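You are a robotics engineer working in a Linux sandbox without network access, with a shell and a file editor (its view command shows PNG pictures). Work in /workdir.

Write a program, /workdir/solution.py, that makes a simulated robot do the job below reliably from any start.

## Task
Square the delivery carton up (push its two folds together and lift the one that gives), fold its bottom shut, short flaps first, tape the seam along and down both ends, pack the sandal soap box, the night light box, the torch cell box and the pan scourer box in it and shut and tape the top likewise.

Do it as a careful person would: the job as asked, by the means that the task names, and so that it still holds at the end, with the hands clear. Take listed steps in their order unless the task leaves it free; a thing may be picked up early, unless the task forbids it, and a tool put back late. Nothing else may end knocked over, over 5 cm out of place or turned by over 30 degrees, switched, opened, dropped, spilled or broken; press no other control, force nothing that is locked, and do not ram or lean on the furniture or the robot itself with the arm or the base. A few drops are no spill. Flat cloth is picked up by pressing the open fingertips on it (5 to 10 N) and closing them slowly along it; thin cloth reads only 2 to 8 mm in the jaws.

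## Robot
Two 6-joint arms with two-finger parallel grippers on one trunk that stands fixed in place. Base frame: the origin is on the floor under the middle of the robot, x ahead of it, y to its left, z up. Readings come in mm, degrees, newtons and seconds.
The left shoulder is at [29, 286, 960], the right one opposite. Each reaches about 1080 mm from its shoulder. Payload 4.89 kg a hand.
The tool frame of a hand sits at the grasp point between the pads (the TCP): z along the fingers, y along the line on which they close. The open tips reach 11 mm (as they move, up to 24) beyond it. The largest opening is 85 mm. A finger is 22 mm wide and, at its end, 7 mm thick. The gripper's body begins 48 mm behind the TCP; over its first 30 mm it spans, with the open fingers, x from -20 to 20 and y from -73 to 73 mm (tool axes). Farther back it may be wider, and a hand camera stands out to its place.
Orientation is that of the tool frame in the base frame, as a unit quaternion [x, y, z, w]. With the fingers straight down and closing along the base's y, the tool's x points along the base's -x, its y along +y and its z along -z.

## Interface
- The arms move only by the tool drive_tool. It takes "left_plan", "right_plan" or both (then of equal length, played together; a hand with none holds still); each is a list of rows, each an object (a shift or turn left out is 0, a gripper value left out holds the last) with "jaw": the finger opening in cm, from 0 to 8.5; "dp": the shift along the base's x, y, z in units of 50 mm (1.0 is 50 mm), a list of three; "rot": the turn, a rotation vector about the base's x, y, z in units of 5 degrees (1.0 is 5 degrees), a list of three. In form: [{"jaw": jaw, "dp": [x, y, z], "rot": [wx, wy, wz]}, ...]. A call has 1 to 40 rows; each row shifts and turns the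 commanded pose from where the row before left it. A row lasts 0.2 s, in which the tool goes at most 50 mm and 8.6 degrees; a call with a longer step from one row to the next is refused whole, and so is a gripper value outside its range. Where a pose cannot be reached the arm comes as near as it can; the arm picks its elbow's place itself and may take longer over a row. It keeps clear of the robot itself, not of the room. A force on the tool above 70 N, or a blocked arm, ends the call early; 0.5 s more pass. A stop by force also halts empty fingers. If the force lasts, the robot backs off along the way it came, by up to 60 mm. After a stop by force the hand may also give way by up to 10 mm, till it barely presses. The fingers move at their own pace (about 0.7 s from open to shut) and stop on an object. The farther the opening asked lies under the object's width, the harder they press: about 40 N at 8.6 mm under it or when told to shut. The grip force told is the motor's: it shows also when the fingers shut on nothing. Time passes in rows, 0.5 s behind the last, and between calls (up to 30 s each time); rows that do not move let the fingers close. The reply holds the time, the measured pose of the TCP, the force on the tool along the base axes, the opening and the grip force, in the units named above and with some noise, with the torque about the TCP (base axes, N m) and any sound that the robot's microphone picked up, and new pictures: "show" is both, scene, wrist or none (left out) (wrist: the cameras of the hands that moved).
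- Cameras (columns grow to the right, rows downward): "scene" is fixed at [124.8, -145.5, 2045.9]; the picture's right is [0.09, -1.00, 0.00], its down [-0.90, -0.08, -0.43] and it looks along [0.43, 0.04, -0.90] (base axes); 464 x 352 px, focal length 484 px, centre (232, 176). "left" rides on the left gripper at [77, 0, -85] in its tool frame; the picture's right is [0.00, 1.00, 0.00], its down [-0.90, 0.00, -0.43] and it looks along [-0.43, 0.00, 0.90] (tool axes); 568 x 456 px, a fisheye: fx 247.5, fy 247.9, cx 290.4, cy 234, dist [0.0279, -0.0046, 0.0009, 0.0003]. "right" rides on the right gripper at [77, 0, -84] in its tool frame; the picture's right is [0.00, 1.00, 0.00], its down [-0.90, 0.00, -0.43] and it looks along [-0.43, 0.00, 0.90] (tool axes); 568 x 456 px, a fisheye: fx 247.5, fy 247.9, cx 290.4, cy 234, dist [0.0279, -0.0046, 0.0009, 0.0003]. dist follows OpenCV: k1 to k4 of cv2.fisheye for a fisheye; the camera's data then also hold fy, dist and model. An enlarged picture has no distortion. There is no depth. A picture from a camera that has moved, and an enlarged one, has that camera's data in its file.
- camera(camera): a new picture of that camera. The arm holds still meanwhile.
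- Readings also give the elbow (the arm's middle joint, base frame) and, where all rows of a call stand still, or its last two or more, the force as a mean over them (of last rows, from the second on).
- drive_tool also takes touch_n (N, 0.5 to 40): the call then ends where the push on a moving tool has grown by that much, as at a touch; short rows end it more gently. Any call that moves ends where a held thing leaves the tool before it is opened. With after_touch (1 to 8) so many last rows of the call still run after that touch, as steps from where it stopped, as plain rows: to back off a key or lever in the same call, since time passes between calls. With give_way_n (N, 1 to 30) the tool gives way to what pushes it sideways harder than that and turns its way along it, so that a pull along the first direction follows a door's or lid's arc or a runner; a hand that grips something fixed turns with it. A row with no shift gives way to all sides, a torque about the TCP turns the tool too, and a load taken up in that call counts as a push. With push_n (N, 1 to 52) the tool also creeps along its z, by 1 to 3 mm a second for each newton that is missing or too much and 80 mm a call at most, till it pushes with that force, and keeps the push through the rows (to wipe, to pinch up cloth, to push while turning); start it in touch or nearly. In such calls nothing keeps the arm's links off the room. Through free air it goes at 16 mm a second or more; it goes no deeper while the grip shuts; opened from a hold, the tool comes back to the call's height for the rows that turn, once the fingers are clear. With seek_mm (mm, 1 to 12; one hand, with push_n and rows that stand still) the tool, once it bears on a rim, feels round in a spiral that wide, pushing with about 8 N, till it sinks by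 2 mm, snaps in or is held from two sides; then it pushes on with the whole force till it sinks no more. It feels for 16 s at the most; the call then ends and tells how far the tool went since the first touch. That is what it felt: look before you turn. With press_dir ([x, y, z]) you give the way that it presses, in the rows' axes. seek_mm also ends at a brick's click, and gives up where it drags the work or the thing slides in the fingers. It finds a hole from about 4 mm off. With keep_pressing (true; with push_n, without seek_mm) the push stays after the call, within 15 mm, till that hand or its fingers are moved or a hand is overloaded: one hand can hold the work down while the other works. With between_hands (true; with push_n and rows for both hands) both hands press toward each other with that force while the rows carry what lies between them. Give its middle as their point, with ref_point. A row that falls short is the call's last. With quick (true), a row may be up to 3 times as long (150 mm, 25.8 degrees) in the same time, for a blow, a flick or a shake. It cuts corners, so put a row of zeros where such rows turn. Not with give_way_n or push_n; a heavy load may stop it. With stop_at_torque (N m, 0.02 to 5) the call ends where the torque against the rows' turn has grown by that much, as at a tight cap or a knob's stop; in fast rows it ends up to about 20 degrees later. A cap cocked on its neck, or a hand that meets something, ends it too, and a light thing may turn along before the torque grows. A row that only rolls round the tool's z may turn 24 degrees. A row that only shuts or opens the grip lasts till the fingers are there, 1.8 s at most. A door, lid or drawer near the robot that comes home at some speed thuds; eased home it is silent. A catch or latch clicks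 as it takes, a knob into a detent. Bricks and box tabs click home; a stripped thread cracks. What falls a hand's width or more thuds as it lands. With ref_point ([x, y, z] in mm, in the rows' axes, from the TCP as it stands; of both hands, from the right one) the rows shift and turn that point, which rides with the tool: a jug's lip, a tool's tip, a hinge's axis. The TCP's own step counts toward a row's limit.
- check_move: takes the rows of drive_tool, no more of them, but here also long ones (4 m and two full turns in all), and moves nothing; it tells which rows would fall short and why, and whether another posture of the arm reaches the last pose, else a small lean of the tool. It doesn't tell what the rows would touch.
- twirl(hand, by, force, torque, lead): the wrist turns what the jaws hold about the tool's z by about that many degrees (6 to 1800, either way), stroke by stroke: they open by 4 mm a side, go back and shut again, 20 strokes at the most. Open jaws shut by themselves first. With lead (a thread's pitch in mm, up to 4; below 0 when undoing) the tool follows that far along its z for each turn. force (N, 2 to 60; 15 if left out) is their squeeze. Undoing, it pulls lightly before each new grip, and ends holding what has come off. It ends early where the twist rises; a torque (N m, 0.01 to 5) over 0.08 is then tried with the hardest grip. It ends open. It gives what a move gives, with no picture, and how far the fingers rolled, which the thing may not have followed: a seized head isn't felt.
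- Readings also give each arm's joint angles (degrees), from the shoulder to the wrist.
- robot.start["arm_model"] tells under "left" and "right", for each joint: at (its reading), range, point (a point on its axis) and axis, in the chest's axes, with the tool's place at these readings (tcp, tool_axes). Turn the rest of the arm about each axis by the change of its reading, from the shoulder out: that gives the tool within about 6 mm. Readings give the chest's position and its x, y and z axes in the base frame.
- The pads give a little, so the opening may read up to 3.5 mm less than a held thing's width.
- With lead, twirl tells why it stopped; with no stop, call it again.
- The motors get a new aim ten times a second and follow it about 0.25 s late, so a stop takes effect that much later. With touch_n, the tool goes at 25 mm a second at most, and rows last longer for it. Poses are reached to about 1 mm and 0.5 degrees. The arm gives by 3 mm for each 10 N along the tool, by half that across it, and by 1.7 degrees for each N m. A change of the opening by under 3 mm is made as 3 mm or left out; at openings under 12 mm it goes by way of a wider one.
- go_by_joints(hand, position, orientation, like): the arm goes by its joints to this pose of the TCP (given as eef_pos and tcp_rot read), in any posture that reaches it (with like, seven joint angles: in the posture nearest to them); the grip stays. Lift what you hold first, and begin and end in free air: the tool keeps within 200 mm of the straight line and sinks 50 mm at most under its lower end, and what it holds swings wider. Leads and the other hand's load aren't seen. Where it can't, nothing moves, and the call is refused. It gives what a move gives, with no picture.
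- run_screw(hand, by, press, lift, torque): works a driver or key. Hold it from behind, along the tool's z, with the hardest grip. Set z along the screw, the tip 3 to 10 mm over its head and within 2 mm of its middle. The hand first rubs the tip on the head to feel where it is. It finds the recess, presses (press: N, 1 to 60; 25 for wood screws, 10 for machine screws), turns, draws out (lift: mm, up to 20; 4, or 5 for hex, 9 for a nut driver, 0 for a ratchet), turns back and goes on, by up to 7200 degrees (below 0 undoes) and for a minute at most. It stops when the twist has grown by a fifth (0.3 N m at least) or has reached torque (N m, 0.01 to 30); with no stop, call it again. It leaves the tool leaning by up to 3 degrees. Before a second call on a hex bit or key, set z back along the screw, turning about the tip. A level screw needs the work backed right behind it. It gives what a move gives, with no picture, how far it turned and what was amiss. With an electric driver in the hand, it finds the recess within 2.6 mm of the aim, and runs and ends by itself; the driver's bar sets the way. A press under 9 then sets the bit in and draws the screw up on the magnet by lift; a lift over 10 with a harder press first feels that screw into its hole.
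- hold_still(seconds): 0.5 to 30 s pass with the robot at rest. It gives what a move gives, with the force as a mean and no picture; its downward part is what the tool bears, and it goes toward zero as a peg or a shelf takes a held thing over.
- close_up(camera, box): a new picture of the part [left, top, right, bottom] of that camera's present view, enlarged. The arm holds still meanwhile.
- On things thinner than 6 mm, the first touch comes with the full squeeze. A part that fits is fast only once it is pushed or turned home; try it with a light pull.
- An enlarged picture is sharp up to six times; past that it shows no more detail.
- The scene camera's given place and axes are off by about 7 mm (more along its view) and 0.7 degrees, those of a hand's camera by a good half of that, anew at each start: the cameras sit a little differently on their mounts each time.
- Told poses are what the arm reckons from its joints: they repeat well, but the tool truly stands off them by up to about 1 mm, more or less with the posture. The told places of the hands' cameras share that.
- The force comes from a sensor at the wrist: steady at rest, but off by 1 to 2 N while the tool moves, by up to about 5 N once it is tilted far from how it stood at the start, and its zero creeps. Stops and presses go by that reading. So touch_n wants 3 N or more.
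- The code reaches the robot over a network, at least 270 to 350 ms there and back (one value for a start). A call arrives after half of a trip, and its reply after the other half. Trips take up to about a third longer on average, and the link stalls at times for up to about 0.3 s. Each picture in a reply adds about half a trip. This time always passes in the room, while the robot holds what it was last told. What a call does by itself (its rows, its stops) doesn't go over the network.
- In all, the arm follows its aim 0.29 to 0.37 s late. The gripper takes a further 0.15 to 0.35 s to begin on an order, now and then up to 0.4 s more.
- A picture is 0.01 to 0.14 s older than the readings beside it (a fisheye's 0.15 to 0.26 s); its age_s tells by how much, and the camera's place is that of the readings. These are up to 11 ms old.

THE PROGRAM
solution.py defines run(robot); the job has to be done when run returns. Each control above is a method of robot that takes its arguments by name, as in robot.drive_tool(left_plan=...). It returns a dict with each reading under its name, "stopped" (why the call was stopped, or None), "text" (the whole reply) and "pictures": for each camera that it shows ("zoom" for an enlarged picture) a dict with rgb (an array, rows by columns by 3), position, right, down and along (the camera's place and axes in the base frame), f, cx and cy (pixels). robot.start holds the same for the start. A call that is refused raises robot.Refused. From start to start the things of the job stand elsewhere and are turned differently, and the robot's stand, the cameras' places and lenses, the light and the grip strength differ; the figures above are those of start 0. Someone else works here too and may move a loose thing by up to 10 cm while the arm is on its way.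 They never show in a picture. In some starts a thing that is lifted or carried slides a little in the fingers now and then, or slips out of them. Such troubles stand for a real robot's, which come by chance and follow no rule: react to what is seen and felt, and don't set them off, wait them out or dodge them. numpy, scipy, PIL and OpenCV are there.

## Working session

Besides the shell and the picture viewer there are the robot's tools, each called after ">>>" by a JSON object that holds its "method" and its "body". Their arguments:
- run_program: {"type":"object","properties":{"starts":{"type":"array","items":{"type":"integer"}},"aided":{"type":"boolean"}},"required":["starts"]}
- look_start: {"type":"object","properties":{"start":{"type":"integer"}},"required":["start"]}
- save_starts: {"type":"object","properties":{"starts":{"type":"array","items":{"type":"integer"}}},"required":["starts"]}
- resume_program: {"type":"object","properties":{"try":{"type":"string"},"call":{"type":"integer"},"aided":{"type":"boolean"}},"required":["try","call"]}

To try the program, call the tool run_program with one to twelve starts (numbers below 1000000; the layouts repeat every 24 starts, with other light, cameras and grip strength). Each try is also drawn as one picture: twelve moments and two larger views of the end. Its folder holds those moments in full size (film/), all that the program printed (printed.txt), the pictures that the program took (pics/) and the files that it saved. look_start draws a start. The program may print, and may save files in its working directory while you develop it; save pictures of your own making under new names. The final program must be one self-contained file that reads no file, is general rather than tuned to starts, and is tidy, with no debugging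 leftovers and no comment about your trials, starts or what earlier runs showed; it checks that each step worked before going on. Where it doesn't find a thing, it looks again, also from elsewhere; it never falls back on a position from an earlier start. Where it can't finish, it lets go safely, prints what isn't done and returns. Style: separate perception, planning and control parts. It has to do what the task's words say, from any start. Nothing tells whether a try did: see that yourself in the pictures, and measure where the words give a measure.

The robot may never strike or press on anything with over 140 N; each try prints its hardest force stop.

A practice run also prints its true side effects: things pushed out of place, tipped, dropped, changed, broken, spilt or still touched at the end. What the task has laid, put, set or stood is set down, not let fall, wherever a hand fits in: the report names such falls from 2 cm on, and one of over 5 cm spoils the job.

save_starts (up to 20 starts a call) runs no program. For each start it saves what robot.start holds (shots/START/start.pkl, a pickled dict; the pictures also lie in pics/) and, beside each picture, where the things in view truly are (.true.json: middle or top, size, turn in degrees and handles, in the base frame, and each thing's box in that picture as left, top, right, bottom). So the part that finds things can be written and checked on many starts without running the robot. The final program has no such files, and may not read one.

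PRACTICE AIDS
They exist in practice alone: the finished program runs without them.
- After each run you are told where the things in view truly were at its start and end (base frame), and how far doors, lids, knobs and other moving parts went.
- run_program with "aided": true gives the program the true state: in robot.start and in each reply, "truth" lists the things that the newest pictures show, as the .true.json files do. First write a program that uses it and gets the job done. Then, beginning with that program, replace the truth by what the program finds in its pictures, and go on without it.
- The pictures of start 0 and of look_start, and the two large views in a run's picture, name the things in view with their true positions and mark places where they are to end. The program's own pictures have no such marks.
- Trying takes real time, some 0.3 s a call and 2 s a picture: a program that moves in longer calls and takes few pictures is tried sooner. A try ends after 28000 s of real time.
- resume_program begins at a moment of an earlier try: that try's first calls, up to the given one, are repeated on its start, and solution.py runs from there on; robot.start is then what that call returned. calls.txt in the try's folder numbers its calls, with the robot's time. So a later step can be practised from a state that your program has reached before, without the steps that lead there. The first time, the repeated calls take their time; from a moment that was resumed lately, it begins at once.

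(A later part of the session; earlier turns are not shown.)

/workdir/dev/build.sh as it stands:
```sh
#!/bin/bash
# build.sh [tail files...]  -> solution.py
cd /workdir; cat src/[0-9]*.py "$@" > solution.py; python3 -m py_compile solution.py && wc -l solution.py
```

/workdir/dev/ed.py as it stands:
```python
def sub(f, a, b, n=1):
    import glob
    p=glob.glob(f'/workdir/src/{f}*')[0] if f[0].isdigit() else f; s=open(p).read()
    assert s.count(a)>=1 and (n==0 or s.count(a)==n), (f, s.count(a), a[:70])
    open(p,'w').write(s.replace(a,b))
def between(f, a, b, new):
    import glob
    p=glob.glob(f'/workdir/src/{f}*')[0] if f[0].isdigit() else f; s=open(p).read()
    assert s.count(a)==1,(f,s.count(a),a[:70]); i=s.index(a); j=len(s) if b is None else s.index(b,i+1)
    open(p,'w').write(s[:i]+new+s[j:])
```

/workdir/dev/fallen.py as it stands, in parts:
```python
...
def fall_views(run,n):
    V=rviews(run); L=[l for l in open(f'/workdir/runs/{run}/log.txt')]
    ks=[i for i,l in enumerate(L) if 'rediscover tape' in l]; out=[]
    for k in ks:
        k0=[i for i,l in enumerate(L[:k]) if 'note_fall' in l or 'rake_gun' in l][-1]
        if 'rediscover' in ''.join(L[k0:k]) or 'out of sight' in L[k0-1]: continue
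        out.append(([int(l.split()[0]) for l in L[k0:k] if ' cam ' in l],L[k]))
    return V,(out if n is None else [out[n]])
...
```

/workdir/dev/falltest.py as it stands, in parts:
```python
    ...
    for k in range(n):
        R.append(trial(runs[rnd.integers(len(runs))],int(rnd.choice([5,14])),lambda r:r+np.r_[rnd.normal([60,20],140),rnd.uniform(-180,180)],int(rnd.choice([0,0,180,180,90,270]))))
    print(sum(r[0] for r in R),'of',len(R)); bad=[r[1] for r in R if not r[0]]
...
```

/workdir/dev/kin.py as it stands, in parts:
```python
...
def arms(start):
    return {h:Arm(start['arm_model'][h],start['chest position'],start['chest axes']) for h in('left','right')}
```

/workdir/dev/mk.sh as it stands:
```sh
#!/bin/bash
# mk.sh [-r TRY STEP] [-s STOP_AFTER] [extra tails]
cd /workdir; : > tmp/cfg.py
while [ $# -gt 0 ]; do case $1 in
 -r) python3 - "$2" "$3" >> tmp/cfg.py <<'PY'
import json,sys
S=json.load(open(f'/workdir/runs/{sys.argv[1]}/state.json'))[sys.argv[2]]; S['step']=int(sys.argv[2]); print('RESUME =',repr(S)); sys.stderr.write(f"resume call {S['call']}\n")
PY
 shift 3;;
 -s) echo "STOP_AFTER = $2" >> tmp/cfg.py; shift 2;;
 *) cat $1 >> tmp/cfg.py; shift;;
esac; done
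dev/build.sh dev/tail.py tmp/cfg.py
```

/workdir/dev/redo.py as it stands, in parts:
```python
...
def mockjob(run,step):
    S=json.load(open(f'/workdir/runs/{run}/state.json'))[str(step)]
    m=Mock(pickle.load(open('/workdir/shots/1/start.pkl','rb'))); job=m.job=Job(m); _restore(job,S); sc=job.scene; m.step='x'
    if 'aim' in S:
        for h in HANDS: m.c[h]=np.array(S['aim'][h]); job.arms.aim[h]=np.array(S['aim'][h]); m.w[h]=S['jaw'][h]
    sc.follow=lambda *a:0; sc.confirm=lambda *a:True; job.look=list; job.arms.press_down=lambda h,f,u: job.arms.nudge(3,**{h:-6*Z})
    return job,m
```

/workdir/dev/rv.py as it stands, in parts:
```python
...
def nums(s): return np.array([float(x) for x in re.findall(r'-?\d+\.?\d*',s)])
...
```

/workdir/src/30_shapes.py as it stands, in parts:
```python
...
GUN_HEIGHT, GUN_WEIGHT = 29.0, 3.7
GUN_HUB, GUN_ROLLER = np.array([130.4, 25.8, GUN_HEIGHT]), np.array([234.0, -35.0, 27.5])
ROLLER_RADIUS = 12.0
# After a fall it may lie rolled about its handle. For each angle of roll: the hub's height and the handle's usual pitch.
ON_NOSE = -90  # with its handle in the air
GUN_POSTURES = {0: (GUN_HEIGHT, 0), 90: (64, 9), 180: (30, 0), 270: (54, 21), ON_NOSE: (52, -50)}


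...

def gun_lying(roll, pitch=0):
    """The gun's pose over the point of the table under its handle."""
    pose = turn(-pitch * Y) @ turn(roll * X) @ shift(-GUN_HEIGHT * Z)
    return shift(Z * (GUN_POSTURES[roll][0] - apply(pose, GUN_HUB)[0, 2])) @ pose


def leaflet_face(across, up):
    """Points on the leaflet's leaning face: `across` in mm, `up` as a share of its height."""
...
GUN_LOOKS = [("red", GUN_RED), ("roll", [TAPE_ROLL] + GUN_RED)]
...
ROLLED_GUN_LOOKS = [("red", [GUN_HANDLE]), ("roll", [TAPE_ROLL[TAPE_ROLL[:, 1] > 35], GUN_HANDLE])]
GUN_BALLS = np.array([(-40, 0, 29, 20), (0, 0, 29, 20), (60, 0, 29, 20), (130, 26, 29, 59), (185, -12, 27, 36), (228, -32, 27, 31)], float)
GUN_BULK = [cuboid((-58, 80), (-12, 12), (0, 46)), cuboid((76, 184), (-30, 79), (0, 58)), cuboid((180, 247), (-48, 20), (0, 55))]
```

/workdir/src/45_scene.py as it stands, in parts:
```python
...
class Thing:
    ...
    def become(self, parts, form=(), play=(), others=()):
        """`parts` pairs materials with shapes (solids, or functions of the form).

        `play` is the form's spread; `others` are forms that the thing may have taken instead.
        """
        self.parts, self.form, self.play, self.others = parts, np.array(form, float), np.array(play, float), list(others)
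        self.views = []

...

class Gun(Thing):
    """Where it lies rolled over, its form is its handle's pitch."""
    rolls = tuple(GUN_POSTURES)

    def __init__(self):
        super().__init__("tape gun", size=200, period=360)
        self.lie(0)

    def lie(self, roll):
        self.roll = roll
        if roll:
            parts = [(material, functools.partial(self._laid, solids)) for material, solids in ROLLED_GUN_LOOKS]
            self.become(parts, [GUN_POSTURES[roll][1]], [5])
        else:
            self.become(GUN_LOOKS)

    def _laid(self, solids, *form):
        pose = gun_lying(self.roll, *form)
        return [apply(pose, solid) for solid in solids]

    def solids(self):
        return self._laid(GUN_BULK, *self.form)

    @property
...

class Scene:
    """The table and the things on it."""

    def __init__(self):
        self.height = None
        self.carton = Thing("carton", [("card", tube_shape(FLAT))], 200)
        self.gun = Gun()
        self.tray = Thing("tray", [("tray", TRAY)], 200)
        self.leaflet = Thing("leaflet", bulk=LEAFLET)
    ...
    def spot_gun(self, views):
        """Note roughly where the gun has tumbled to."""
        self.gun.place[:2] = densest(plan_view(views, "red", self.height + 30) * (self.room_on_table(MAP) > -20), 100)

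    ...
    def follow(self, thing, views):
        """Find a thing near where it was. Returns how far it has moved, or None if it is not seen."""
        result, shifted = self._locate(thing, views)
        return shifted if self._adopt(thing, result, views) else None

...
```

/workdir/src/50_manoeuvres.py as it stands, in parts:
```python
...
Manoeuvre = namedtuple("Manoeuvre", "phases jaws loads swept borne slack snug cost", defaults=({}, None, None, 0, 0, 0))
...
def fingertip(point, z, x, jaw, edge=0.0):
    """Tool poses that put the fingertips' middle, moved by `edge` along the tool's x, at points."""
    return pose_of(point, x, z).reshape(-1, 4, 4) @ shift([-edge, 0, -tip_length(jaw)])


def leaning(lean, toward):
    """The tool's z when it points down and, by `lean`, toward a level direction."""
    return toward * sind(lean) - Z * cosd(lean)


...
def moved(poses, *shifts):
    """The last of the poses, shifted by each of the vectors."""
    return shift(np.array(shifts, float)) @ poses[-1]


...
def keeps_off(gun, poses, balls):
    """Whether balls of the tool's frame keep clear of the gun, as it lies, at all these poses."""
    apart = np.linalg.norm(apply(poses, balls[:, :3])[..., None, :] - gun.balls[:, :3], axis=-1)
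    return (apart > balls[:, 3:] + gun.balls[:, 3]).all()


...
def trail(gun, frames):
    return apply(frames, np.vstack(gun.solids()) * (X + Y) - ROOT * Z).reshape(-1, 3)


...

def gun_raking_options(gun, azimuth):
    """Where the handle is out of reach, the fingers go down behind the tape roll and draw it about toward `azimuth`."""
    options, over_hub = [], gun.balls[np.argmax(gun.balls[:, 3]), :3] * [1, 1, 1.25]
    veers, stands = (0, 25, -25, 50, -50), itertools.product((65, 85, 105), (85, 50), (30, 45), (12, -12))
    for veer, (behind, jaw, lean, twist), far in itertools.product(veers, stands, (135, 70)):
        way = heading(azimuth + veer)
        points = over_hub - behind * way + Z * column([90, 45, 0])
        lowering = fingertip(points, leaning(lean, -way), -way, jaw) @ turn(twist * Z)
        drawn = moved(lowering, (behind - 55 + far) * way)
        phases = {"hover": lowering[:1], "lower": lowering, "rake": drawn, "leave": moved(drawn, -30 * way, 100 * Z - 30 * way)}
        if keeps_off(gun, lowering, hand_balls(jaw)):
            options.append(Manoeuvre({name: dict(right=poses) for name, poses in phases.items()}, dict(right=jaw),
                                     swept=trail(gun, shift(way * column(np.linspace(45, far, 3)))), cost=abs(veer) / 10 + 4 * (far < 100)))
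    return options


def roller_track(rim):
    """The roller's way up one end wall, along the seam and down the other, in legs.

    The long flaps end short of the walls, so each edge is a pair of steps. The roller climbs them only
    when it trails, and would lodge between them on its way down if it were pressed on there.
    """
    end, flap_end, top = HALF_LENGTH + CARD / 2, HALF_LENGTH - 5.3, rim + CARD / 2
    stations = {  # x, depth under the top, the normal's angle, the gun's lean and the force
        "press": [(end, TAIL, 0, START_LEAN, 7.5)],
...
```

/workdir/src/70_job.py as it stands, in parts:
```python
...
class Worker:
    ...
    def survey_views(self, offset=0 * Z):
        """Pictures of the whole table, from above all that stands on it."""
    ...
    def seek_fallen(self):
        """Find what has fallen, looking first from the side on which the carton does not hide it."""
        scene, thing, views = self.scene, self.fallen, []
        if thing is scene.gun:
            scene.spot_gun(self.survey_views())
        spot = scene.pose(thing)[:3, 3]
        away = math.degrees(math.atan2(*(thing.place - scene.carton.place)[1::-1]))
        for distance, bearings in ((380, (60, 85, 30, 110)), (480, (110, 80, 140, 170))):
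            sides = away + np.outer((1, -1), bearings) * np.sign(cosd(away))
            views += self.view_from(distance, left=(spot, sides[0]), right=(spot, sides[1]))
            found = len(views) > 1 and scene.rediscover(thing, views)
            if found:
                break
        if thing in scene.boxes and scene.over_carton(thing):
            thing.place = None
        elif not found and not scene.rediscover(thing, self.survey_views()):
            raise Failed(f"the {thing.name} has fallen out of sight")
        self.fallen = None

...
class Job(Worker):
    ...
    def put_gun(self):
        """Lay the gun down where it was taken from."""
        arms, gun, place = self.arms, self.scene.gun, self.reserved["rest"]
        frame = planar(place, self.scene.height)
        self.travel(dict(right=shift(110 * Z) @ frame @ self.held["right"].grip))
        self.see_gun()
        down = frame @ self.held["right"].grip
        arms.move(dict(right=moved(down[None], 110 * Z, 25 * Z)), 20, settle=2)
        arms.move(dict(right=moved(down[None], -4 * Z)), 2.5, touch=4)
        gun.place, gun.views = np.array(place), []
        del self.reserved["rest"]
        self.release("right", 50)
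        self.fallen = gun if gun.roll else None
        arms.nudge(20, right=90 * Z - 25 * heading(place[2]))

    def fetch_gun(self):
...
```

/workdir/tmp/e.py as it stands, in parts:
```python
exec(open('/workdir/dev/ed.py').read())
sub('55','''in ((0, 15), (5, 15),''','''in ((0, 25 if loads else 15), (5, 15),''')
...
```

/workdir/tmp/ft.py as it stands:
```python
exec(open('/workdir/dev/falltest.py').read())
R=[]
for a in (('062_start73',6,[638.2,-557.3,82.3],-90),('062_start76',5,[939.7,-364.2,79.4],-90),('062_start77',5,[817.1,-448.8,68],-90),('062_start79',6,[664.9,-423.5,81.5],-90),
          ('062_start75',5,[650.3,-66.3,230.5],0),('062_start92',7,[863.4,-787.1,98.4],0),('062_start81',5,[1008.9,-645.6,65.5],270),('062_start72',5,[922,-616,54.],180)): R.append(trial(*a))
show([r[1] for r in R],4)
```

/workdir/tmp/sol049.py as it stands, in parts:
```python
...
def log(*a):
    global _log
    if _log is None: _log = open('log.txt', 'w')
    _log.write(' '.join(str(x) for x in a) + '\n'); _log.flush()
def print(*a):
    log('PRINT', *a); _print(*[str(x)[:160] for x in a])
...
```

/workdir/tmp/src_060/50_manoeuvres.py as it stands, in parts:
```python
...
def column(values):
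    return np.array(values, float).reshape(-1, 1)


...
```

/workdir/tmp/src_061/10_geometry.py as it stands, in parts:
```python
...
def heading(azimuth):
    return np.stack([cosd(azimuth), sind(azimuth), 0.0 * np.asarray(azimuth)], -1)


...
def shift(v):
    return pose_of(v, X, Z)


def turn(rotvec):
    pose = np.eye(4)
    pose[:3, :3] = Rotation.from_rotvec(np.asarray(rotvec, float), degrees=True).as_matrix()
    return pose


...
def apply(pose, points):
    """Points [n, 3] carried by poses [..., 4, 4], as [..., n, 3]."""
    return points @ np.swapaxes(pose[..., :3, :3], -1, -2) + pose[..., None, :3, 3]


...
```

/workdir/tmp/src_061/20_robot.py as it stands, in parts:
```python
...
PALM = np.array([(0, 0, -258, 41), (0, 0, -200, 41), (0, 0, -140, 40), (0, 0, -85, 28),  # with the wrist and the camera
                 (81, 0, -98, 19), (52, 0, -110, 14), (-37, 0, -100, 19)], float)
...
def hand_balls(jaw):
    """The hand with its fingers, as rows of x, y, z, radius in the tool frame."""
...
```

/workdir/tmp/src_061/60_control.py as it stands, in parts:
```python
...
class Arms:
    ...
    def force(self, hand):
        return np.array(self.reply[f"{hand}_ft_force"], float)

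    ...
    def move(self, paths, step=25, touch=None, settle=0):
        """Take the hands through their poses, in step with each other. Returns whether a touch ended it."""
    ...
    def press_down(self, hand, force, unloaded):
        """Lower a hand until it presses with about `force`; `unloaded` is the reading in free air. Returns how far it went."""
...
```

View /workdir/tmp/m.png

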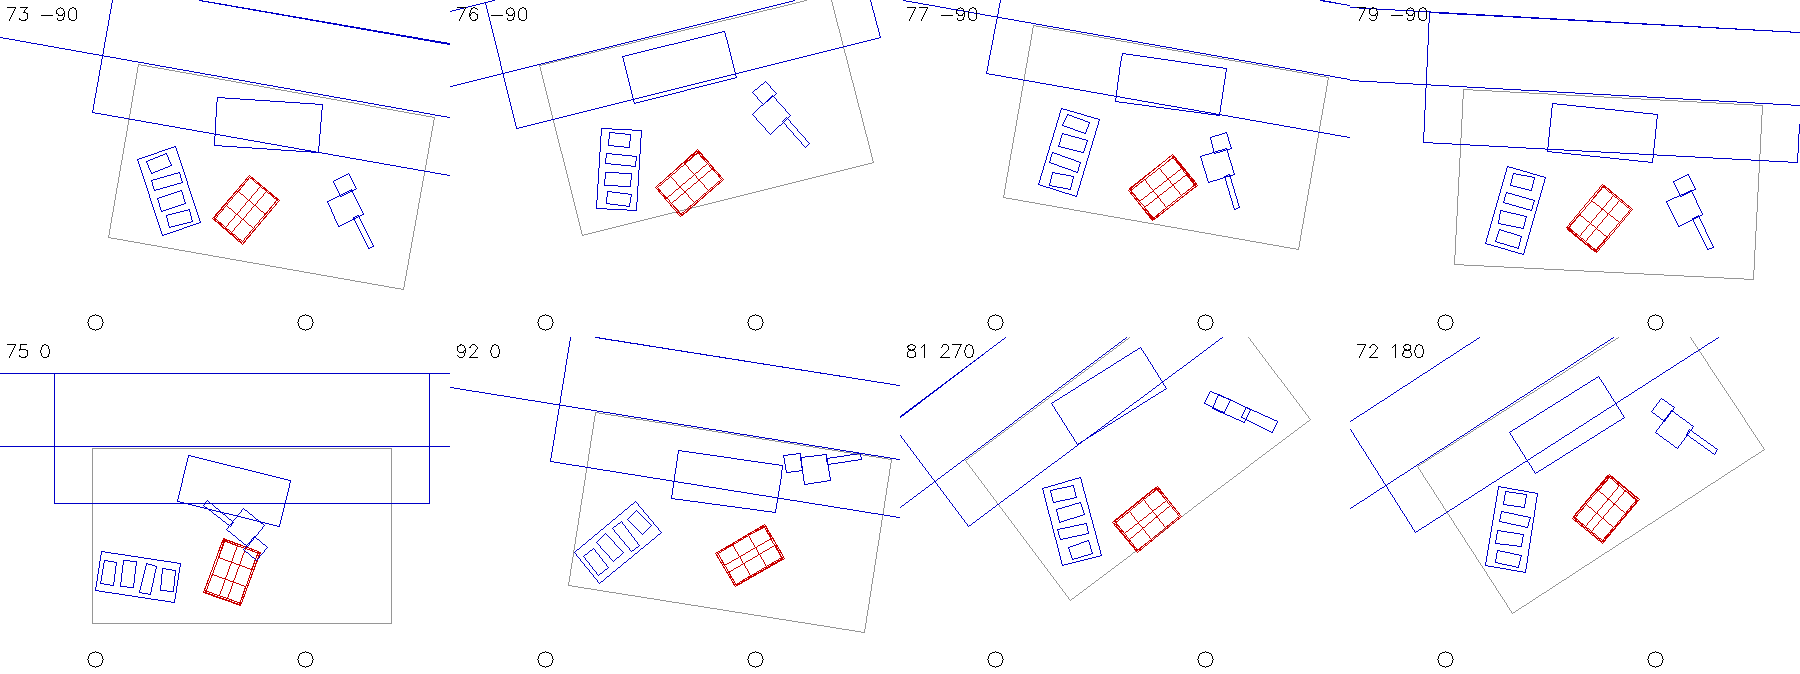

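```bash
cd /workdir; python3 - <<'E'
exec(open('/workdir/dev/ed.py').read())
s=open('/workdir/src/50_manoeuvres.py').read()
a=s.index('def gun_raking_options('); b=s.index('def roller_track(')
s=s[:a]+'''def gun_raking_options(gun, azimuth):
    """Where the handle is out of reach, the fingers go down behind the tape roll, or else on it, and draw it about toward `azimuth`."""
    options, hub = [], apply(gun.lying, GUN_HUB)
    stands = [*itertools.product((65, 85, 105), (85, 50), (30, 45)), *itertools.product([0], [0], (30, 50, 65))]
    for veer, (behind, jaw, lean), twist, far in itertools.product((0, 25, -25, 50, -50), stands, (12, -12), (135, 70)):
        way = heading(azimuth + veer)
        points = hub * [1, 1, 1.25 if behind else 1.8] - behind * way + Z * column([90, 45, 0])
        lowering = fingertip(points, leaning(lean, -way), -way, jaw) @ turn(twist * Z)
        drawn = moved(lowering, (max(behind - 55, 0) + far) * way)
        phases = {"hover": lowering[:1], "lower": lowering, "rake": drawn, "leave": moved(drawn, 15 * Z - 30 * way, 100 * Z - 30 * way)}
        if keeps_off(gun, lowering, hand_balls(jaw) if behind else PALM):
            options.append(Manoeuvre({name: dict(right=poses) for name, poses in phases.items()}, dict(right=jaw),
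                                     swept=trail(gun, shift(way * column(np.linspace(45, far, 3)))),
                                     cost=abs(veer) / 10 + 4 * (far < 100) + 8 * (not behind)))
    return options


'''+s[b:]
open('/workdir/src/50_manoeuvres.py','w').write(s)
sub('70','''        self.fallen = gun
        arms.move(plan.phases["lower"], 10, touch=6)
''','''        self.fallen, unloaded = gun, arms.force("right")
        if arms.move(plan.phases["lower"], 10, touch=6):
            arms.press_down("right", 10, unloaded)
''')
E
dev/mk.sh; OMP_NUM_THREADS=1 python3 tmp/ft.py; cat dev/fell.py
```

```text
2635 solution.py
73 6 [638, -557, 82] -90 [] ok 1s
76 5 [940, -364, 79] -90 [] ok 1s
77 5 [817, -449, 68] -90 ['slide'] ok 1s
79 6 [665, -424, 82] -90 [] ok 1s
75 5 [650, -66, 230] 0 [] FAIL the tape gun is out of reach 11s
92 7 [863, -787, 98] 0 ['rake_'] ok 3s
81 5 [1009, -646, 66] 270 ['rake_', 'spin_'] ok 3s
72 5 [922, -616, 54] 180 ['spin_'] ok 4s
# fell.py RUN.. > tail : resume states right after the gun's (last) fall in these runs; prints the calls to resume from
import json,re,sys
out=[]
for run in sys.argv[1:]:
    L=open(f'/workdir/runs/{run}/log.txt').read().split('\n'); i=max(k for k,l in enumerate(L) if 'slipped out' in l and 'tape' in l)
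    j=next(k for k in range(i,len(L)) if 'note_fall' in L[k]); step=[l for l in L[:i] if l.startswith('==')][-1].split()[1]
    S=json.load(open(f'/workdir/runs/{run}/state.json'))[step]; S['step']=int(step); S['call']=int(L[j].split()[0])
    v=[float(x) for x in [l for l in L[:i] if 'locate carton' in l][-1].split('[')[1].split(']')[0].split()]
    S['things'][0][:2]=v[:3],v[3:]; S['jaw']['right']=0
    out.append(([float(x) for x in re.search(r'R\[([^\]]*)',L[j])[1].split()],S)); sys.stderr.write(f'{run} call {S["call"]}\n')
print('FELL =',repr(out))
print('''_rst = _restore
def _restore(job, S):
    _rst(job, S); job.reserved['rest'] = job.scene.gun.place; job.take('right', job.scene.gun, TAPING_GRIP); job.note_fall(); job.back_off()
_run2 = run
def run(robot):
    global RESUME
    RESUME = min(FELL, key=lambda e: np.linalg.norm(np.subtract(e[0], robot.start['right_eef_pos'])))[1]
    _run2(robot)
def _stop(self, *a): self.put_gun(); raise Done
Job.lay_tape = _stop''')
```

```bash
cd /workdir; sed -i "s/if 'slipped out' in l and 'tape' in l)/if 'slipped out' in l and ('tape' in l or 'drop' in l))/; s/S\['step'\]=int(step);/S['step']=5 if 'drop' in L[i] else int(step);/" dev/fell.py; python3 dev/fell.py 062_start77 062_start79 062_start92 062_start81 062_start76 062_start72 > tmp/fell_tail.py; dev/mk.sh tmp/fell_tail.py
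```

```text
2646 solution.py
062_start77 call 89
062_start79 call 104
062_start92 call 184
062_start81 call 79
062_start76 call 78
062_start72 call 95
```

>>> {"method": "resume_program", "body": {"try": "062_start77", "call": 89}}

```text
start 77: the program ran to its end; ended at 480 s after 60 calls; force stops 0; side effects: none; picture: runs/063_start77/film.png
truly, at the start (base frame, mm): delivery carton middle [696.0, -109.0, 742.0], turned -82.0 degrees; sandal soap box middle [626.0, 153.0, 760.0], turned -103.0 degrees; delivery carton inside top [652.0, -115.0, 818.0], turned -82.0 degrees; night light box middle [703.0, 139.0, 762.0], turned -108.0 degrees; torch cell box middle [775.0, 109.0, 758.0], turned -104.0 degrees; pan scourer box middle [853.0, 95.0, 763.0], turned -109.0 degrees; delivery carton front bottom flap middle [608.0, -121.0, 742.0], turned to 0.0 degrees (shut 90.0, open 0.0); delivery carton left bottom flap middle [607.0, -86.0, 748.0], turned to 0.0 degrees (shut 90.0, open 0.0); delivery carton back bottom flap middle [629.0, -270.0, 751.0], turned to 0.0 degrees (shut 90.0, open 0.0); delivery carton left wall middle [692.0, -74.0, 748.0], turned to 2.0 degrees (shut 90.0, open 0.0); delivery carton back wall middle [717.0, -258.0, 751.0], turned to 178.0 degrees (shut 90.0, open 0.0); picking tray middle [739.0, 124.0, 747.0], turned -106.0 degrees; delivery carton left top flap middle [776.0, -63.0, 748.0], turned to 0.0 degrees (shut 90.0, open 0.0); delivery carton front top flap middle [784.0, -97.0, 742.0], turned to 0.0 degrees (shut 90.0, open 0.0); delivery carton back top flap middle [805.0, -245.0, 751.0], turned to 0.0 degrees (shut 90.0, open 0.0); red tape gun middle [656.0, -486.0, 769.0], turned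 16.0 degrees
truly, at the end (base frame, mm): delivery carton middle [539.0, -300.0, 866.0], turned -51.0 degrees; sandal soap box middle [626.0, 153.0, 760.0], turned -103.0 degrees; delivery carton inside top [599.0, -252.0, 911.0], turned -51.0 degrees; night light box middle [703.0, 139.0, 762.0], turned -108.0 degrees; torch cell box middle [775.0, 109.0, 758.0], turned -104.0 degrees; pan scourer box middle [853.0, 95.0, 763.0], turned -109.0 degrees; red tape gun middle [660.0, -486.0, 769.0], turned 17.0 degrees; delivery carton right wall middle [668.0, -337.0, 866.0], turned to 91.0 degrees (shut 90.0, open 0.0); delivery carton right top flap middle [668.0, -338.0, 782.0], turned to -0.0 degrees (shut 90.0, open 0.0); delivery carton right bottom flap middle [644.0, -308.0, 910.0], turned to 95.5 degrees (shut 90.0, open 0.0); delivery carton front top flap middle [539.0, -300.0, 778.0], turned to 0.8 degrees (shut 90.0, open 0.0); delivery carton front bottom flap middle [563.0, -281.0, 940.0], turned to 52.9 degrees (shut 90.0, open 0.0); delivery carton back bottom flap middle [633.0, -220.0, 940.0], turned to 52.9 degrees (shut 90.0, open 0.0); delivery carton back wall middle [656.0, -201.0, 866.0], turned to 89.0 degrees (shut 90.0, open 0.0); delivery carton left bottom flap middle [552.0, -193.0, 914.0], turned to 88.1 degrees (shut 90.0, open 0.0); delivery carton back top flap middle [656.0, -201.0, 778.0], turned to 0.7 degrees (shut 90.0, open 0.0)
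truly, parts that move: delivery carton front bottom flap turns from 90 (shut) to 0 (open) degrees: 0 at the start, 0 to 90.3 on the way, 52.9 at the end; delivery carton left bottom flap turns from 90 (shut) to 0 (open) degrees: 0 at the start, 0 to 145.5 on the way, 88.1 at the end; delivery carton back bottom flap turns from 90 (shut) to 0 (open) degrees: 0 at the start, 0 to 90.3 on the way, 52.9 at the end; delivery carton left wall turns from 90 (shut) to 0 (open) degrees: 2 at the start, 2 to 135 on the way, 91 at the end; delivery carton back wall turns from 90 (shut) to 0 (open) degrees: 178 at the start, 45 to 178 on the way, 89 at the end; delivery carton left top flap turns from 90 (shut) to 0 (open) degrees: 0 at the start, 0 to 0 on the way, -0 at the end; delivery carton front top flap turns from 90 (shut) to 0 (open) degrees: 0 at the start, 0 to 0.8 on the way, 0.8 at the end; delivery carton back top flap turns from 90 (shut) to 0 (open) degrees: 0 at the start, 0 to 0.8 on the way, 0.7 at the end
```

>>> {"method": "resume_program", "body": {"try": "062_start81", "call": 79}}

```text
start 81: the program ran to its end; ended at 536 s after 82 calls; force stops 0; side effects: none; picture: runs/064_start81/film.png
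truly, at the start (base frame, mm): delivery carton middle [764.0, -180.0, 742.0], turned -53.0 degrees; sandal soap box middle [497.0, 77.0, 760.0], turned -72.0 degrees; delivery carton inside top [729.0, -207.0, 818.0], turned -53.0 degrees; night light box middle [571.0, 105.0, 762.0], turned -77.0 degrees; torch cell box middle [648.0, 118.0, 758.0], turned -73.0 degrees; pan scourer box middle [721.0, 146.0, 763.0], turned -78.0 degrees; picking tray middle [609.0, 112.0, 747.0], turned -75.0 degrees; delivery carton left bottom flap middle [675.0, -203.0, 748.0], turned to 0.0 degrees (shut 90.0, open 0.0); delivery carton front bottom flap middle [693.0, -234.0, 742.0], turned to 0.0 degrees (shut 90.0, open 0.0); delivery carton back bottom flap middle [784.0, -353.0, 751.0], turned to 0.0 degrees (shut 90.0, open 0.0); delivery carton left wall middle [743.0, -152.0, 748.0], turned to 2.0 degrees (shut 90.0, open 0.0); delivery carton back wall middle [855.0, -300.0, 751.0], turned to 178.0 degrees (shut 90.0, open 0.0); delivery carton left top flap middle [811.0, -101.0, 748.0], turned to 0.0 degrees (shut 90.0, open 0.0); delivery carton front top flap middle [835.0, -127.0, 742.0], turned to 0.0 degrees (shut 90.0, open 0.0)
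truly, at the end (base frame, mm): delivery carton middle [560.0, -238.0, 862.0], turned -51.0 degrees; sandal soap box middle [497.0, 77.0, 760.0], turned -72.0 degrees; delivery carton inside top [618.0, -190.0, 909.0], turned -51.0 degrees; night light box middle [571.0, 105.0, 762.0], turned -77.0 degrees; torch cell box middle [648.0, 118.0, 758.0], turned -73.0 degrees; pan scourer box middle [721.0, 146.0, 763.0], turned -78.0 degrees; red tape gun middle [1045.0, -438.0, 769.0], turned 39.0 degrees; delivery carton right wall middle [690.0, -276.0, 864.0], turned to 89.9 degrees (shut 90.0, open 0.0); delivery carton right top flap middle [691.0, -275.0, 780.0], turned to -0.1 degrees (shut 90.0, open 0.0); delivery carton right bottom flap middle [665.0, -248.0, 913.0], turned to 87.2 degrees (shut 90.0, open 0.0)
truly, parts that move: delivery carton left bottom flap turns from 90 (shut) to 0 (open) degrees: 0 at the start, 0 to 157.5 on the way, 95.7 at the end; delivery carton front bottom flap turns from 90 (shut) to 0 (open) degrees: 0 at the start, 0 to 88.5 on the way, 51.7 at the end; delivery carton back bottom flap turns from 90 (shut) to 0 (open) degrees: 0 at the start, 0 to 90 on the way, 52.6 at the end; delivery carton left wall turns from 90 (shut) to 0 (open) degrees: 2 at the start, 2 to 135 on the way, 89.9 at the end; delivery carton back wall turns from 90 (shut) to 0 (open) degrees: 178 at the start, 45 to 178 on the way, 90.1 at the end; delivery carton left top flap turns from 90 (shut) to 0 (open) degrees: 0 at the start, -0.6 to 0.5 on the way, -0.5 at the end; delivery carton front top flap turns from 90 (shut) to 0 (open) degrees: 0 at the start, 0 to 0.1 on the way, 0 at the end; delivery carton back top flap turns from 90 (shut)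 to 0 (open) degrees: 0 at the start, 0 to 0.5 on the way, 0.3 at the end
```

>>> {"method": "resume_program", "body": {"try": "062_start92", "call": 184}}

```text
start 92: the program ran to its end; ended at 855 s after 69 calls; force stops 0; side effects: none; picture: runs/065_start92/film.png
truly, at the start (base frame, mm): delivery carton middle [462.0, -214.0, 742.0], turned -102.0 degrees; sandal soap box middle [607.0, 41.0, 760.0], turned 43.0 degrees; delivery carton inside top [418.0, -205.0, 818.0], turned -102.0 degrees; night light box middle [551.0, 96.0, 762.0], turned 38.0 degrees; torch cell box middle [507.0, 161.0, 758.0], turned 42.0 degrees; pan scourer box middle [451.0, 216.0, 763.0], turned 37.0 degrees; delivery carton left top flap middle [552.0, -196.0, 748.0], turned to 0.0 degrees (shut 90.0, open 0.0); delivery carton left wall middle [469.0, -179.0, 748.0], turned to 2.0 degrees (shut 90.0, open 0.0); delivery carton front top flap middle [549.0, -232.0, 742.0], turned to 0.0 degrees (shut 90.0, open 0.0); delivery carton back top flap middle [519.0, -378.0, 751.0], turned to 0.0 degrees (shut 90.0, open 0.0); delivery carton back wall middle [432.0, -361.0, 751.0], turned to 178.0 degrees (shut 90.0, open 0.0); picking tray middle [529.0, 128.0, 747.0], turned 40.0 degrees; delivery carton left bottom flap middle [386.0, -162.0, 748.0], turned to 0.0 degrees (shut 90.0, open 0.0); delivery carton front bottom flap middle [375.0, -196.0, 742.0], turned to 0.0 degrees (shut 90.0, open 0.0); delivery carton right wall middle [425.0, -395.0, 744.0], turned to 2.0 degrees (shut 90.0, open 0.0); delivery carton back bottom flap middle [345.0, -343.0, 751.0], turned to 0.0 degrees (shut 90.0, open 0.0)
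truly, at the end (base frame, mm): delivery carton middle [410.0, -440.0, 866.0], turned -60.0 degrees; sandal soap box middle [607.0, 41.0, 760.0], turned 43.0 degrees; night light box middle [551.0, 96.0, 762.0], turned 38.0 degrees; torch cell box middle [507.0, 161.0, 758.0], turned 42.0 degrees; pan scourer box middle [451.0, 216.0, 763.0], turned 37.0 degrees; red tape gun middle [469.0, -632.0, 769.0], turned 10.0 degrees; delivery carton right wall middle [532.0, -497.0, 866.0], turned to 91.1 degrees (shut 90.0, open 0.0); delivery carton right top flap middle [532.0, -497.0, 782.0], turned to -0.0 degrees (shut 90.0, open 0.0); delivery carton right bottom flap middle [512.0, -465.0, 908.0], turned to 98.2 degrees (shut 90.0, open 0.0); delivery carton front top flap middle [411.0, -440.0, 778.0], turned to 1.0 degrees (shut 90.0, open 0.0); delivery carton front bottom flap middle [436.0, -425.0, 940.0], turned to 52.9 degrees (shut 90.0, open 0.0); delivery carton back bottom flap middle [515.0, -376.0, 940.0], turned to 52.8 degrees (shut 90.0, open 0.0); delivery carton left bottom flap middle [439.0, -336.0, 915.0], turned to 88.0 degrees (shut 90.0, open 0.0); delivery carton back wall middle [541.0, -360.0, 866.0], turned to 88.9 degrees (shut 90.0, open 0.0); delivery carton back top flap middle [541.0, -360.0, 778.0], turned to 0.7 degrees (shut 90.0, open 0.0); delivery carton left wall middle [419.0, -304.0, 866.0], turned to 91.1 degrees (shut 90.0, open 0.0)
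truly, parts that move: delivery carton left top flap turns from 90 (shut) to 0 (open) degrees: 0 at the start, 0 to 0 on the way, -0 at the end; delivery carton left wall turns from 90 (shut) to 0 (open) degrees: 2 at the start, 2 to 135 on the way, 91.1 at the end; delivery carton front top flap turns from 90 (shut) to 0 (open) degrees: 0 at the start, 0 to 1 on the way, 1 at the end; delivery carton back top flap turns from 90 (shut) to 0 (open) degrees: 0 at the start, 0 to 0.9 on the way, 0.7 at the end; delivery carton back wall turns from 90 (shut) to 0 (open) degrees: 178 at the start, 45 to 178 on the way, 88.9 at the end; delivery carton left bottom flap turns from 90 (shut) to 0 (open) degrees: 0 at the start, 0 to 144.1 on the way, 88 at the end; delivery carton front bottom flap turns from 90 (shut) to 0 (open) degrees: 0 at the start, 0 to 90.3 on the way, 52.9 at the end; delivery carton right wall turns from 90 (shut) to 0 (open) degrees: 2 at the start, 2 to 135 on the way, 91.1 at the end
```

```bash
cd /workdir; for r in 063_start77 064_start81 065_start92; do echo == $r; grep -E "rake_gun|grip_gun|slide_gun|fetch_gun|rediscover|PRINT|heard|in hand|locate carton" runs/$r/log.txt | cut -c1-135 | head -20; done; grep "locate carton" runs/062_start81/log.txt | tail -1 | cut -c1-80
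```

```text
== 063_start77
    rediscover tape gun True [ 817.2 -448.9   68.9] -90  
  114 t379 grip_gun:2182 r9 R[ 804.9 -468.6  933.6] F[-1.8 -2.1 -0.4] w50/0 
  115 t381 grip_gun:2184 r3 R[ 804.9 -468.5  934. ] F[-1.5 -1.9 -0.1] w22/43 
  116 t384 slide_gun:2313 r9 R[ 811.2 -491.7  933.8] F[-0.3 -0.4  0.4] w22/43 
  118 t388 slide_gun:2317 r5 R[ 725.6 -500.2  952.1] F[-0.9 -2.  -0.5] w50/0 
  125 t403 grip_gun:2182 r9 R[ 819.9 -451.1  886.6] F[-2.5 -1.9 -1. ] w50/0 
  126 t405 grip_gun:2184 r3 R[ 820.1 -451.1  886.9] F[-2.2 -1.3  0.2] w22/42 
  127 t409 fetch_gun:2243 r16 R[ 820.7 -451.   997.2] F[-2.3 -2.  -4.9] w22/43 
    in hand gun (array([ 0.9, -0.4, -3.5]), array([ 0.1, -1.8, -0.2]))
  140 t460 grip_gun:2182 r9 R[ 614.2 -519.   773.1] F[-2.1 -1.2 -0.3] w50/0 
  141 t462 grip_gun:2184 r3 R[ 614.2 -519.   773.1] F[-3.8 -2.3  0.7] w22/43 
    in hand gun (array([ 1.2, -0.4, -1.5]), array([ 0.1, -1.5, -0.1]))
    in hand gun (array([ 0.5, -0.2, -1.4]), array([ 0.1, -0.6, -0. ]))
== 064_start81
    rediscover tape gun True [1005.4 -644.9   64.1] 270  
  100 t340 rake_gun:2278 r11 R[1053.1 -509.7  870.4] F[ 0.6  1.6 -0.9] w0/27 stopped in row 11 (right hand): the force on the tool chan
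  101 t342 rake_gun:2279 r4 R[1053.3 -509.6  870.3] F[0.8 1.2 3.6] w0/27 
  102 t344 rake_gun:2279 r3 R[1053.2 -509.5  870.3] F[0.1 1.4 5.9] w0/27 
  103 t348 rake_gun:2280 r17 R[1018.2 -449.9  865.1] F[ 1.1  2.3 -2.6] w0/27 
  104 t351 rake_gun:2281 r9 R[1033.9 -475.6  954.2] F[ 0.8  1.8 -2.3] w0/27 
    rediscover tape gun True [ 884.7 -554.6   73.6] 180  
  125 t409 grip_gun:2182 r9 R[ 884.9 -532.7  773.8] F[-0.1 -0.6  0.6] w50/0 
  126 t411 grip_gun:2184 r3 R[ 884.7 -532.7  773.8] F[-1.  -0.7  0.4] w22/33 
  127 t416 fetch_gun:2243 r16 R[ 884.1 -533.2  884.3] F[-0.2 -0.7 -3.9] w22/34 
    in hand gun (array([-2.8,  0.4, -3.5]), array([-0.1,  1.4, -0.2]))
  152 t518 grip_gun:2182 r9 R[1013.8 -484.8  774.1] F[-0.2  0.6 -0.2] w50/0 
  153 t520 grip_gun:2184 r3 R[1013.7 -484.8  773.9] F[1.1 0.7 0.9] w22/34 
    in hand gun (array([ 1.7,  0.1, -1.9]), array([ 0. , -0.8, -0.1]))
    in hand gun (array([ 0.8,  0.1, -1.3]), array([ 0. , -0.7, -0.1]))
== 065_start92
    rediscover tape gun True [ 863.4 -787.    98.4] 0  
  201 t690 rake_gun:2278 r11 R[ 808.9 -666.3  824.3] F[ 0.2 -0.7  2.5] w0/19 stopped in row 11 (right hand): the force on the tool chan
  202 t692 rake_gun:2279 r3 R[ 808.8 -666.3  824.2] F[-0.2 -0.3  7. ] w0/19 
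  203 t694 rake_gun:2279 r3 R[ 808.8 -666.3  824.2] F[-0.5  0.1  9. ] w0/18 
  204 t700 rake_gun:2280 r29 R[ 683.9 -717.7  820.2] F[0.7 0.1 1.2] w0/19 
  205 t703 rake_gun:2281 r9 R[ 710.6 -705.6  913.6] F[ 0.4 -0.5  0.5] w0/18 
    rediscover tape gun True [ 833.8 -798.7  106.2] 0  
  222 t760 grip_gun:2182 r9 R[ 826.  -772.   776.2] F[0.1 0.4 0.7] w50/0 
  223 t762 grip_gun:2184 r3 R[ 826.  -772.1  776.1] F[-0.1  1.7  1.7] w22/25 
  224 t765 slide_gun:2313 r9 R[ 799.4 -774.6  775.8] F[1.3 0.6 0.2] w22/25 
  226 t769 slide_gun:2317 r5 R[ 812.3 -796.5  861.1] F[0.3 0.4 0. ] w50/0 
  229 t781 grip_gun:2182 r9 R[ 799.4 -775.7  772.5] F[-0.3  0.5  0.9] w50/0 
  230 t783 grip_gun:2184 r3 R[ 799.4 -775.6  772.3] F[0.  0.6 0.7] w22/25 
  231 t787 fetch_gun:2243 r16 R[ 799.9 -775.7  882.7] F[ 0.2  0.2 -2.8] w22/24 
    in hand gun (array([-0.6, -0.6, -3.2]), array([ 0.1, -1.9,  0.4]))
  244 t836 grip_gun:2182 r9 R[ 420.1 -657.8  772. ] F[ 0.3 -1.2  1.4] w50/0 
  245 t838 grip_gun:2184 r3 R[ 420.1 -657.7  772.1] F[ 0.8 -0.2  1.7] w22/24 
    in hand gun (array([ 0.6, -0.1, -1.8]), array([ 0. , -3.1, -0. ]))
    in hand gun (array([ 0.7, -0.1, -2. ]), array([ 0.1, -1.2, -0.2]))
    locate carton [ 620.2 -189.5  -51.2   90.    90.    52.4   56.2] share 0.75 
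```

```bash
cd /workdir; python3 - <<'E'
exec(open('/workdir/dev/ed.py').read())
sub('70','''            scene.spot_gun(self.survey_views())
''','''            overview = self.survey_views()
            scene.spot_gun(overview)
            scene.follow(scene.carton, overview)
''')
E
dev/mk.sh; cat > tmp/cf.py <<'E'
exec(open('/workdir/dev/fallen.py').read())
for run in ('062_start81','062_start75','062_start73','062_start95'):
    job,m=mockjob(run,5); sc=job.scene; del sc.follow; V,falls=fall_views(run,None)
    L=open(f'/workdir/runs/{run}/log.txt').read().split('INJECTED')[0].split('\n'); v=nums([l for l in L if 'locate carton' in l][-1].split('[')[1].split(']')[0]); sc.carton.place,sc.carton.form=v[:3],v[3:]
    for calls,line in falls: t=time.time(); print(run,sc.carton.place,sc.follow(sc.carton,[V[c] for c in calls[:6]]),sc.carton.place,sc.carton.form,'%.0fs'%(time.time()-t))
E
OMP_NUM_THREADS=1 python3 tmp/cf.py; sed -i 's/rnd.choice(\[0,0,180,180,90,270\])/rnd.choice([0,0,180,180,90,270,270,-90,-90])/' dev/falltest.py; (OMP_NUM_THREADS=1 python3 dev/falltest.py 5 40 > tmp/f5.txt 2>&1 &) ; OMP_NUM_THREADS=1 python3 dev/fallen.py 062_start74 062_start80 062_start83 062_start92 062_start95 061_start116 060_start95 052_start79 | cut -c1-150; tail -42 tmp/f5.txt | grep -v " ok "
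```

```text
2637 solution.py
062_start81 [ 620.2 -189.5  -51.2] 1.563777696701234 [ 621.3 -188.6  -51.3] [90.  90.  48.8 56.7] 0s
062_start75 [ 410.2 -128.3  -19.9] 32.20840831563216 [ 387.7 -119.4  -25.1] [90.  90.  53.6 50.9] 0s
062_start73 [ 511.1 -184.   -40.1] 73.67636543118537 [ 474.1 -142.1  -51.6] [90.  90.  52.3 52.4] 1s
062_start73 [ 474.1 -142.1  -51.6] 21.76382488220769 [ 479.8 -129.4  -56.8] [90.  90.  52.6 52.2] 0s
062_start95 [ 557.7 -189.3  -49. ] 101.3762795446641 [ 513.7 -126.6  -65.1] [90.  90.  52.2 51.7] 1s
062_start95 [ 513.7 -126.6  -65.1] 89.50815106274479 [ 533.9 -123.7  -20.2] [90.  90.  52.2 53.4] 1s
062_start95 [ 533.9 -123.7  -20.2] 0.1735695571999954 [ 533.8 -123.8  -20.2] [90.  90.  52.1 53.7] 0s
062_start95 [ 533.8 -123.8  -20.2] 0.1008469739040492 [ 533.8 -123.8  -20.2] [90.  90.  51.8 52.1] 0s
062_start95 [ 533.8 -123.8  -20.2] 0.10691324094483408 [ 533.8 -123.8  -20.2] [90.  90.  52.  53.3] 0s
062_start95 [ 533.8 -123.8  -20.2] 0.08965091350441978 [ 533.8 -123.8  -20.2] [90.  90.  52.1 52.4] 0s
062_start95 [ 533.8 -123.8  -20.2] 0.31365838429246945 [ 533.9 -123.6  -20.2] [90.  90.  52.1 53.6] 0s
062_start95 [ 533.9 -123.6  -20.2] 0.270555749947056 [ 533.8 -123.8  -20.1] [90.  90.  52.1 52.4] 0s
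062_start74 True 0 [ 674.5 -491.9   76.9] [] 0.93 0.59 0.63 0.57 0.36 | was True [ 674.5 -491.9   76.9] 0
062_start74 True 0 [ 537.8 -388.3    7.9] [] 0.93 0.63 0.65 0.35 0.34 | was True [ 537.8 -388.3    7.9] 0
062_start74 True 270 [ 717.1 -463.9   58.1] [20.2] 0.29 0.44 0.34 0.74 0.21 | was True [ 717.1 -464.5   58.4] 270
062_start80 True 270 [ 654.5 -625.7   42.5] [19.7] 0.28 0.44 0.32 0.76 0.30 | was True [ 654.2 -626.8   42.9] 270
062_start80 True 0 [ 871.5 -314.4  126.3] [] 0.91 0.56 0.62 0.34 0.34 | was True [ 871.5 -314.4  126.3] 0
062_start83 True 270 [1004.3 -414.6  146.7] [20.7] 0.41 0.56 0.50 0.75 0.35 | was True [1004.4 -414.7  146.9] 270
062_start83 True 270 [ 974.9 -500.9  107.6] [18.8] 0.38 0.56 0.46 0.76 0.26 | was True [ 977.7 -500.5  108.9] 270
062_start92 True 0 [ 686.5 -833.1   79.5] [] 0.86 0.51 0.62 0.48 0.22 | was True [ 686.5 -833.1   79.5] 0
062_start92 True 270 [ 533.2 -727.5   20.7] [20.3] 0.30 0.40 0.33 0.70 0.30 | was True [ 532.7 -728.1   20.9] 270
062_start92 True 0 [ 863.4 -787.1   98.4] [] 0.94 0.61 0.66 0.60 0.25 | was True [ 863.4 -787.1   98.4] 0
062_start95 True 0 [ 720.9 -494.2   89.1] [] 0.94 0.58 0.62 0.49 0.27 | was True [ 720.9 -494.2   89.1] 0
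062_start95 True 0 [ 678.  -612.9   93.2] [] 0.94 0.63 0.64 0.60 0.26 | was True [ 678.  -612.9   93.2] 0
062_start95 True 90 [ 654.5 -673.5   91.7] [8.] 0.38 0.88 0.48 0.48 0.29 | was True [ 656.1 -673.3   92.5] 90
062_start95 True 0 [ 698.  -429.4  180.9] [] 0.90 0.63 0.65 0.35 0.23 | was True [ 698.  -429.4  180.9] 0
062_start95 True 0 [ 406.1 -654.8    2.6] [] 0.92 0.57 0.66 0.48 0.24 | was True [ 406.1 -654.8    2.6] 0
062_start95 True 270 [ 498.8 -781.2   56. ] [20.2] 0.20 0.50 0.30 0.76 0.29 | was True [ 498.7 -781.5   56. ] 270
062_start95 True 0 [ 398.5 -715.2    0.7] [] 0.93 0.53 0.63 0.46 0.24 | was True [ 398.5 -715.2    0.7] 0
062_start95 True 0 [ 629.  -767.2   89.9] [] 0.91 0.64 0.64 0.63 0.36 | was True [ 629.  -767.2   89.9] 0
061_start116 True 270 [ 697.4 -543.5  155.6] [20.4] 0.31 0.39 0.41 0.73 0.29 | was True [ 697.6 -543.3  155.8] 270
061_start116 True 270 [ 614.2 -654.1  161.8] [21.2] 0.26 0.42 0.34 0.73 0.34 | was True [ 613.3 -653.9  161.8] 270
060_start95 True 90 [ 702.  -756.8   77. ] [8.4] 0.37 0.86 0.46 0.51 0.25 | was True [ 703.  -756.6   77.5] 90
052_start79 True 180 [ 405.1 -794.7   99.4] [3.3] 0.44 0.60 0.80 0.50 0.21 | was True [ 404.9 -794.6   99.4] 180
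67 5 [1089, -271, -57] 180 [] FAIL the tape gun is out of reach 16s
67 5 [1103, -317, 0] 180 [] FAIL the tape gun is out of reach 15s
67 5 [1189, -624, 70] 180 [] FAIL the tape gun is out of reach 16s
37 of 40
```

```bash
cd /workdir; python3 - <<'E'
exec(open('/workdir/dev/ed.py').read())
sub('30','''# After a fall it may lie rolled about its handle. For each angle of roll: the hub's height and the handle's usual pitch.
ON_NOSE = -90  # with its handle in the air
GUN_POSTURES = {0: (GUN_HEIGHT, 0), 90: (64, 9), 180: (30, 0), 270: (54, 21), ON_NOSE: (52, -50)}
''','''# After a fall it may lie rolled about its handle by one of these angles; ON_NOSE, its handle stands up in the air.
ON_NOSE = -90
GUN_POSTURES = {roll: shift(height * Z) @ turn(-pitch * Y) @ turn(roll * X) @ shift(-GUN_HEIGHT * Z) for roll, height, pitch in (
    (0, GUN_HEIGHT, 0), (90, 19, 8.5), (180, 22.5, 3), (270, 33, 20.3), (ON_NOSE, 167, -48.7))}
''')
sub('30','''def gun_lying(roll, pitch=0):
    """The gun's pose over the point of the table under its handle."""
    pose = turn(-pitch * Y) @ turn(roll * X) @ shift(-GUN_HEIGHT * Z)
    return shift(Z * (GUN_POSTURES[roll][0] - apply(pose, GUN_HUB)[0, 2])) @ pose


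''','')
s=open('/workdir/src/45_scene.py').read()
a=s.index('class Gun(Thing):'); b=s.index('class Scene:')
s=s[:a]+'''class Gun(Thing):
    rolls = tuple(GUN_POSTURES)

    def __init__(self):
        super().__init__("tape gun", size=200, period=360)
        self.lie(0)

    def lie(self, roll):
        self.roll, self.lying = roll, GUN_POSTURES[roll]
        self.bulk = [apply(self.lying, solid) for solid in GUN_BULK]
        self.balls = np.column_stack([apply(self.lying, GUN_BALLS[:, :3]), GUN_BALLS[:, 3]])
        looks = ROLLED_GUN_LOOKS if roll else GUN_LOOKS
        self.become([(material, [apply(self.lying, solid) for solid in solids]) for material, solids in looks])


'''+s[b:]
open('/workdir/src/45_scene.py','w').write(s)
E
dev/mk.sh; OMP_NUM_THREADS=1 python3 tmp/ft.py; sed -n '/^def keeps_off/,/^def gun_spinning/p' src/50_manoeuvres.py
```

```text
2615 solution.py
73 6 [638, -557, 82] -90 [] ok 1s
76 5 [940, -364, 79] -90 [] ok 1s
77 5 [817, -449, 68] -90 ['slide'] ok 1s
79 6 [665, -424, 82] -90 [] ok 1s
75 5 [650, -66, 230] 0 [] FAIL the tape gun is out of reach 13s
92 7 [863, -787, 98] 0 ['rake_'] ok 2s
81 5 [1009, -646, 66] 270 ['rake_', 'spin_'] ok 3s
72 5 [922, -616, 54] 180 ['spin_'] ok 4s
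def keeps_off(gun, poses, balls):
    """Whether balls of the tool's frame keep clear of the gun, as it lies, at all these poses."""
    apart = np.linalg.norm(apply(poses, balls[:, :3])[..., None, :] - gun.balls[:, :3], axis=-1)
    return (apart > balls[:, 3:] + gun.balls[:, 3]).all()


def handle_frame(gun):
    """The frame in which the grips of an upright gun fit this one. The higher its nose lies, the more its plate overhangs."""
    if gun.roll == ON_NOSE:
        return gun.lying
    rise = (gun.lying @ FETCHING_GRIPS[0])[2, 3] - GUN_HEIGHT
    return shift(max(rise, 0) * Z - 30 * max(gun.lying[2, 0], 0) * X)


def gun_handling_options(grips, frame=np.eye(4)):
    return [Manoeuvre({"hover": dict(right=frame @ moved([grip], [-25, 0, 85])), "reach": dict(right=frame @ moved([grip], 40 * Z, 0 * Z)),
                       "lift": dict(right=moved([frame @ grip], 110 * Z))}, dict(right=50)) for grip in grips]


GUN_PICKING = gun_handling_options([TAPING_GRIP])


def gun_fetching_options(gun, grips):
    """The gun is taken as it lies, with those of the grips that leave room for the palm."""
    frame = handle_frame(gun)
    return gun_handling_options([grip for grip in grips if keeps_off(gun, frame @ grip, PALM)], frame)


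def gun_spinning_options(grip, roll, new_grips):
```

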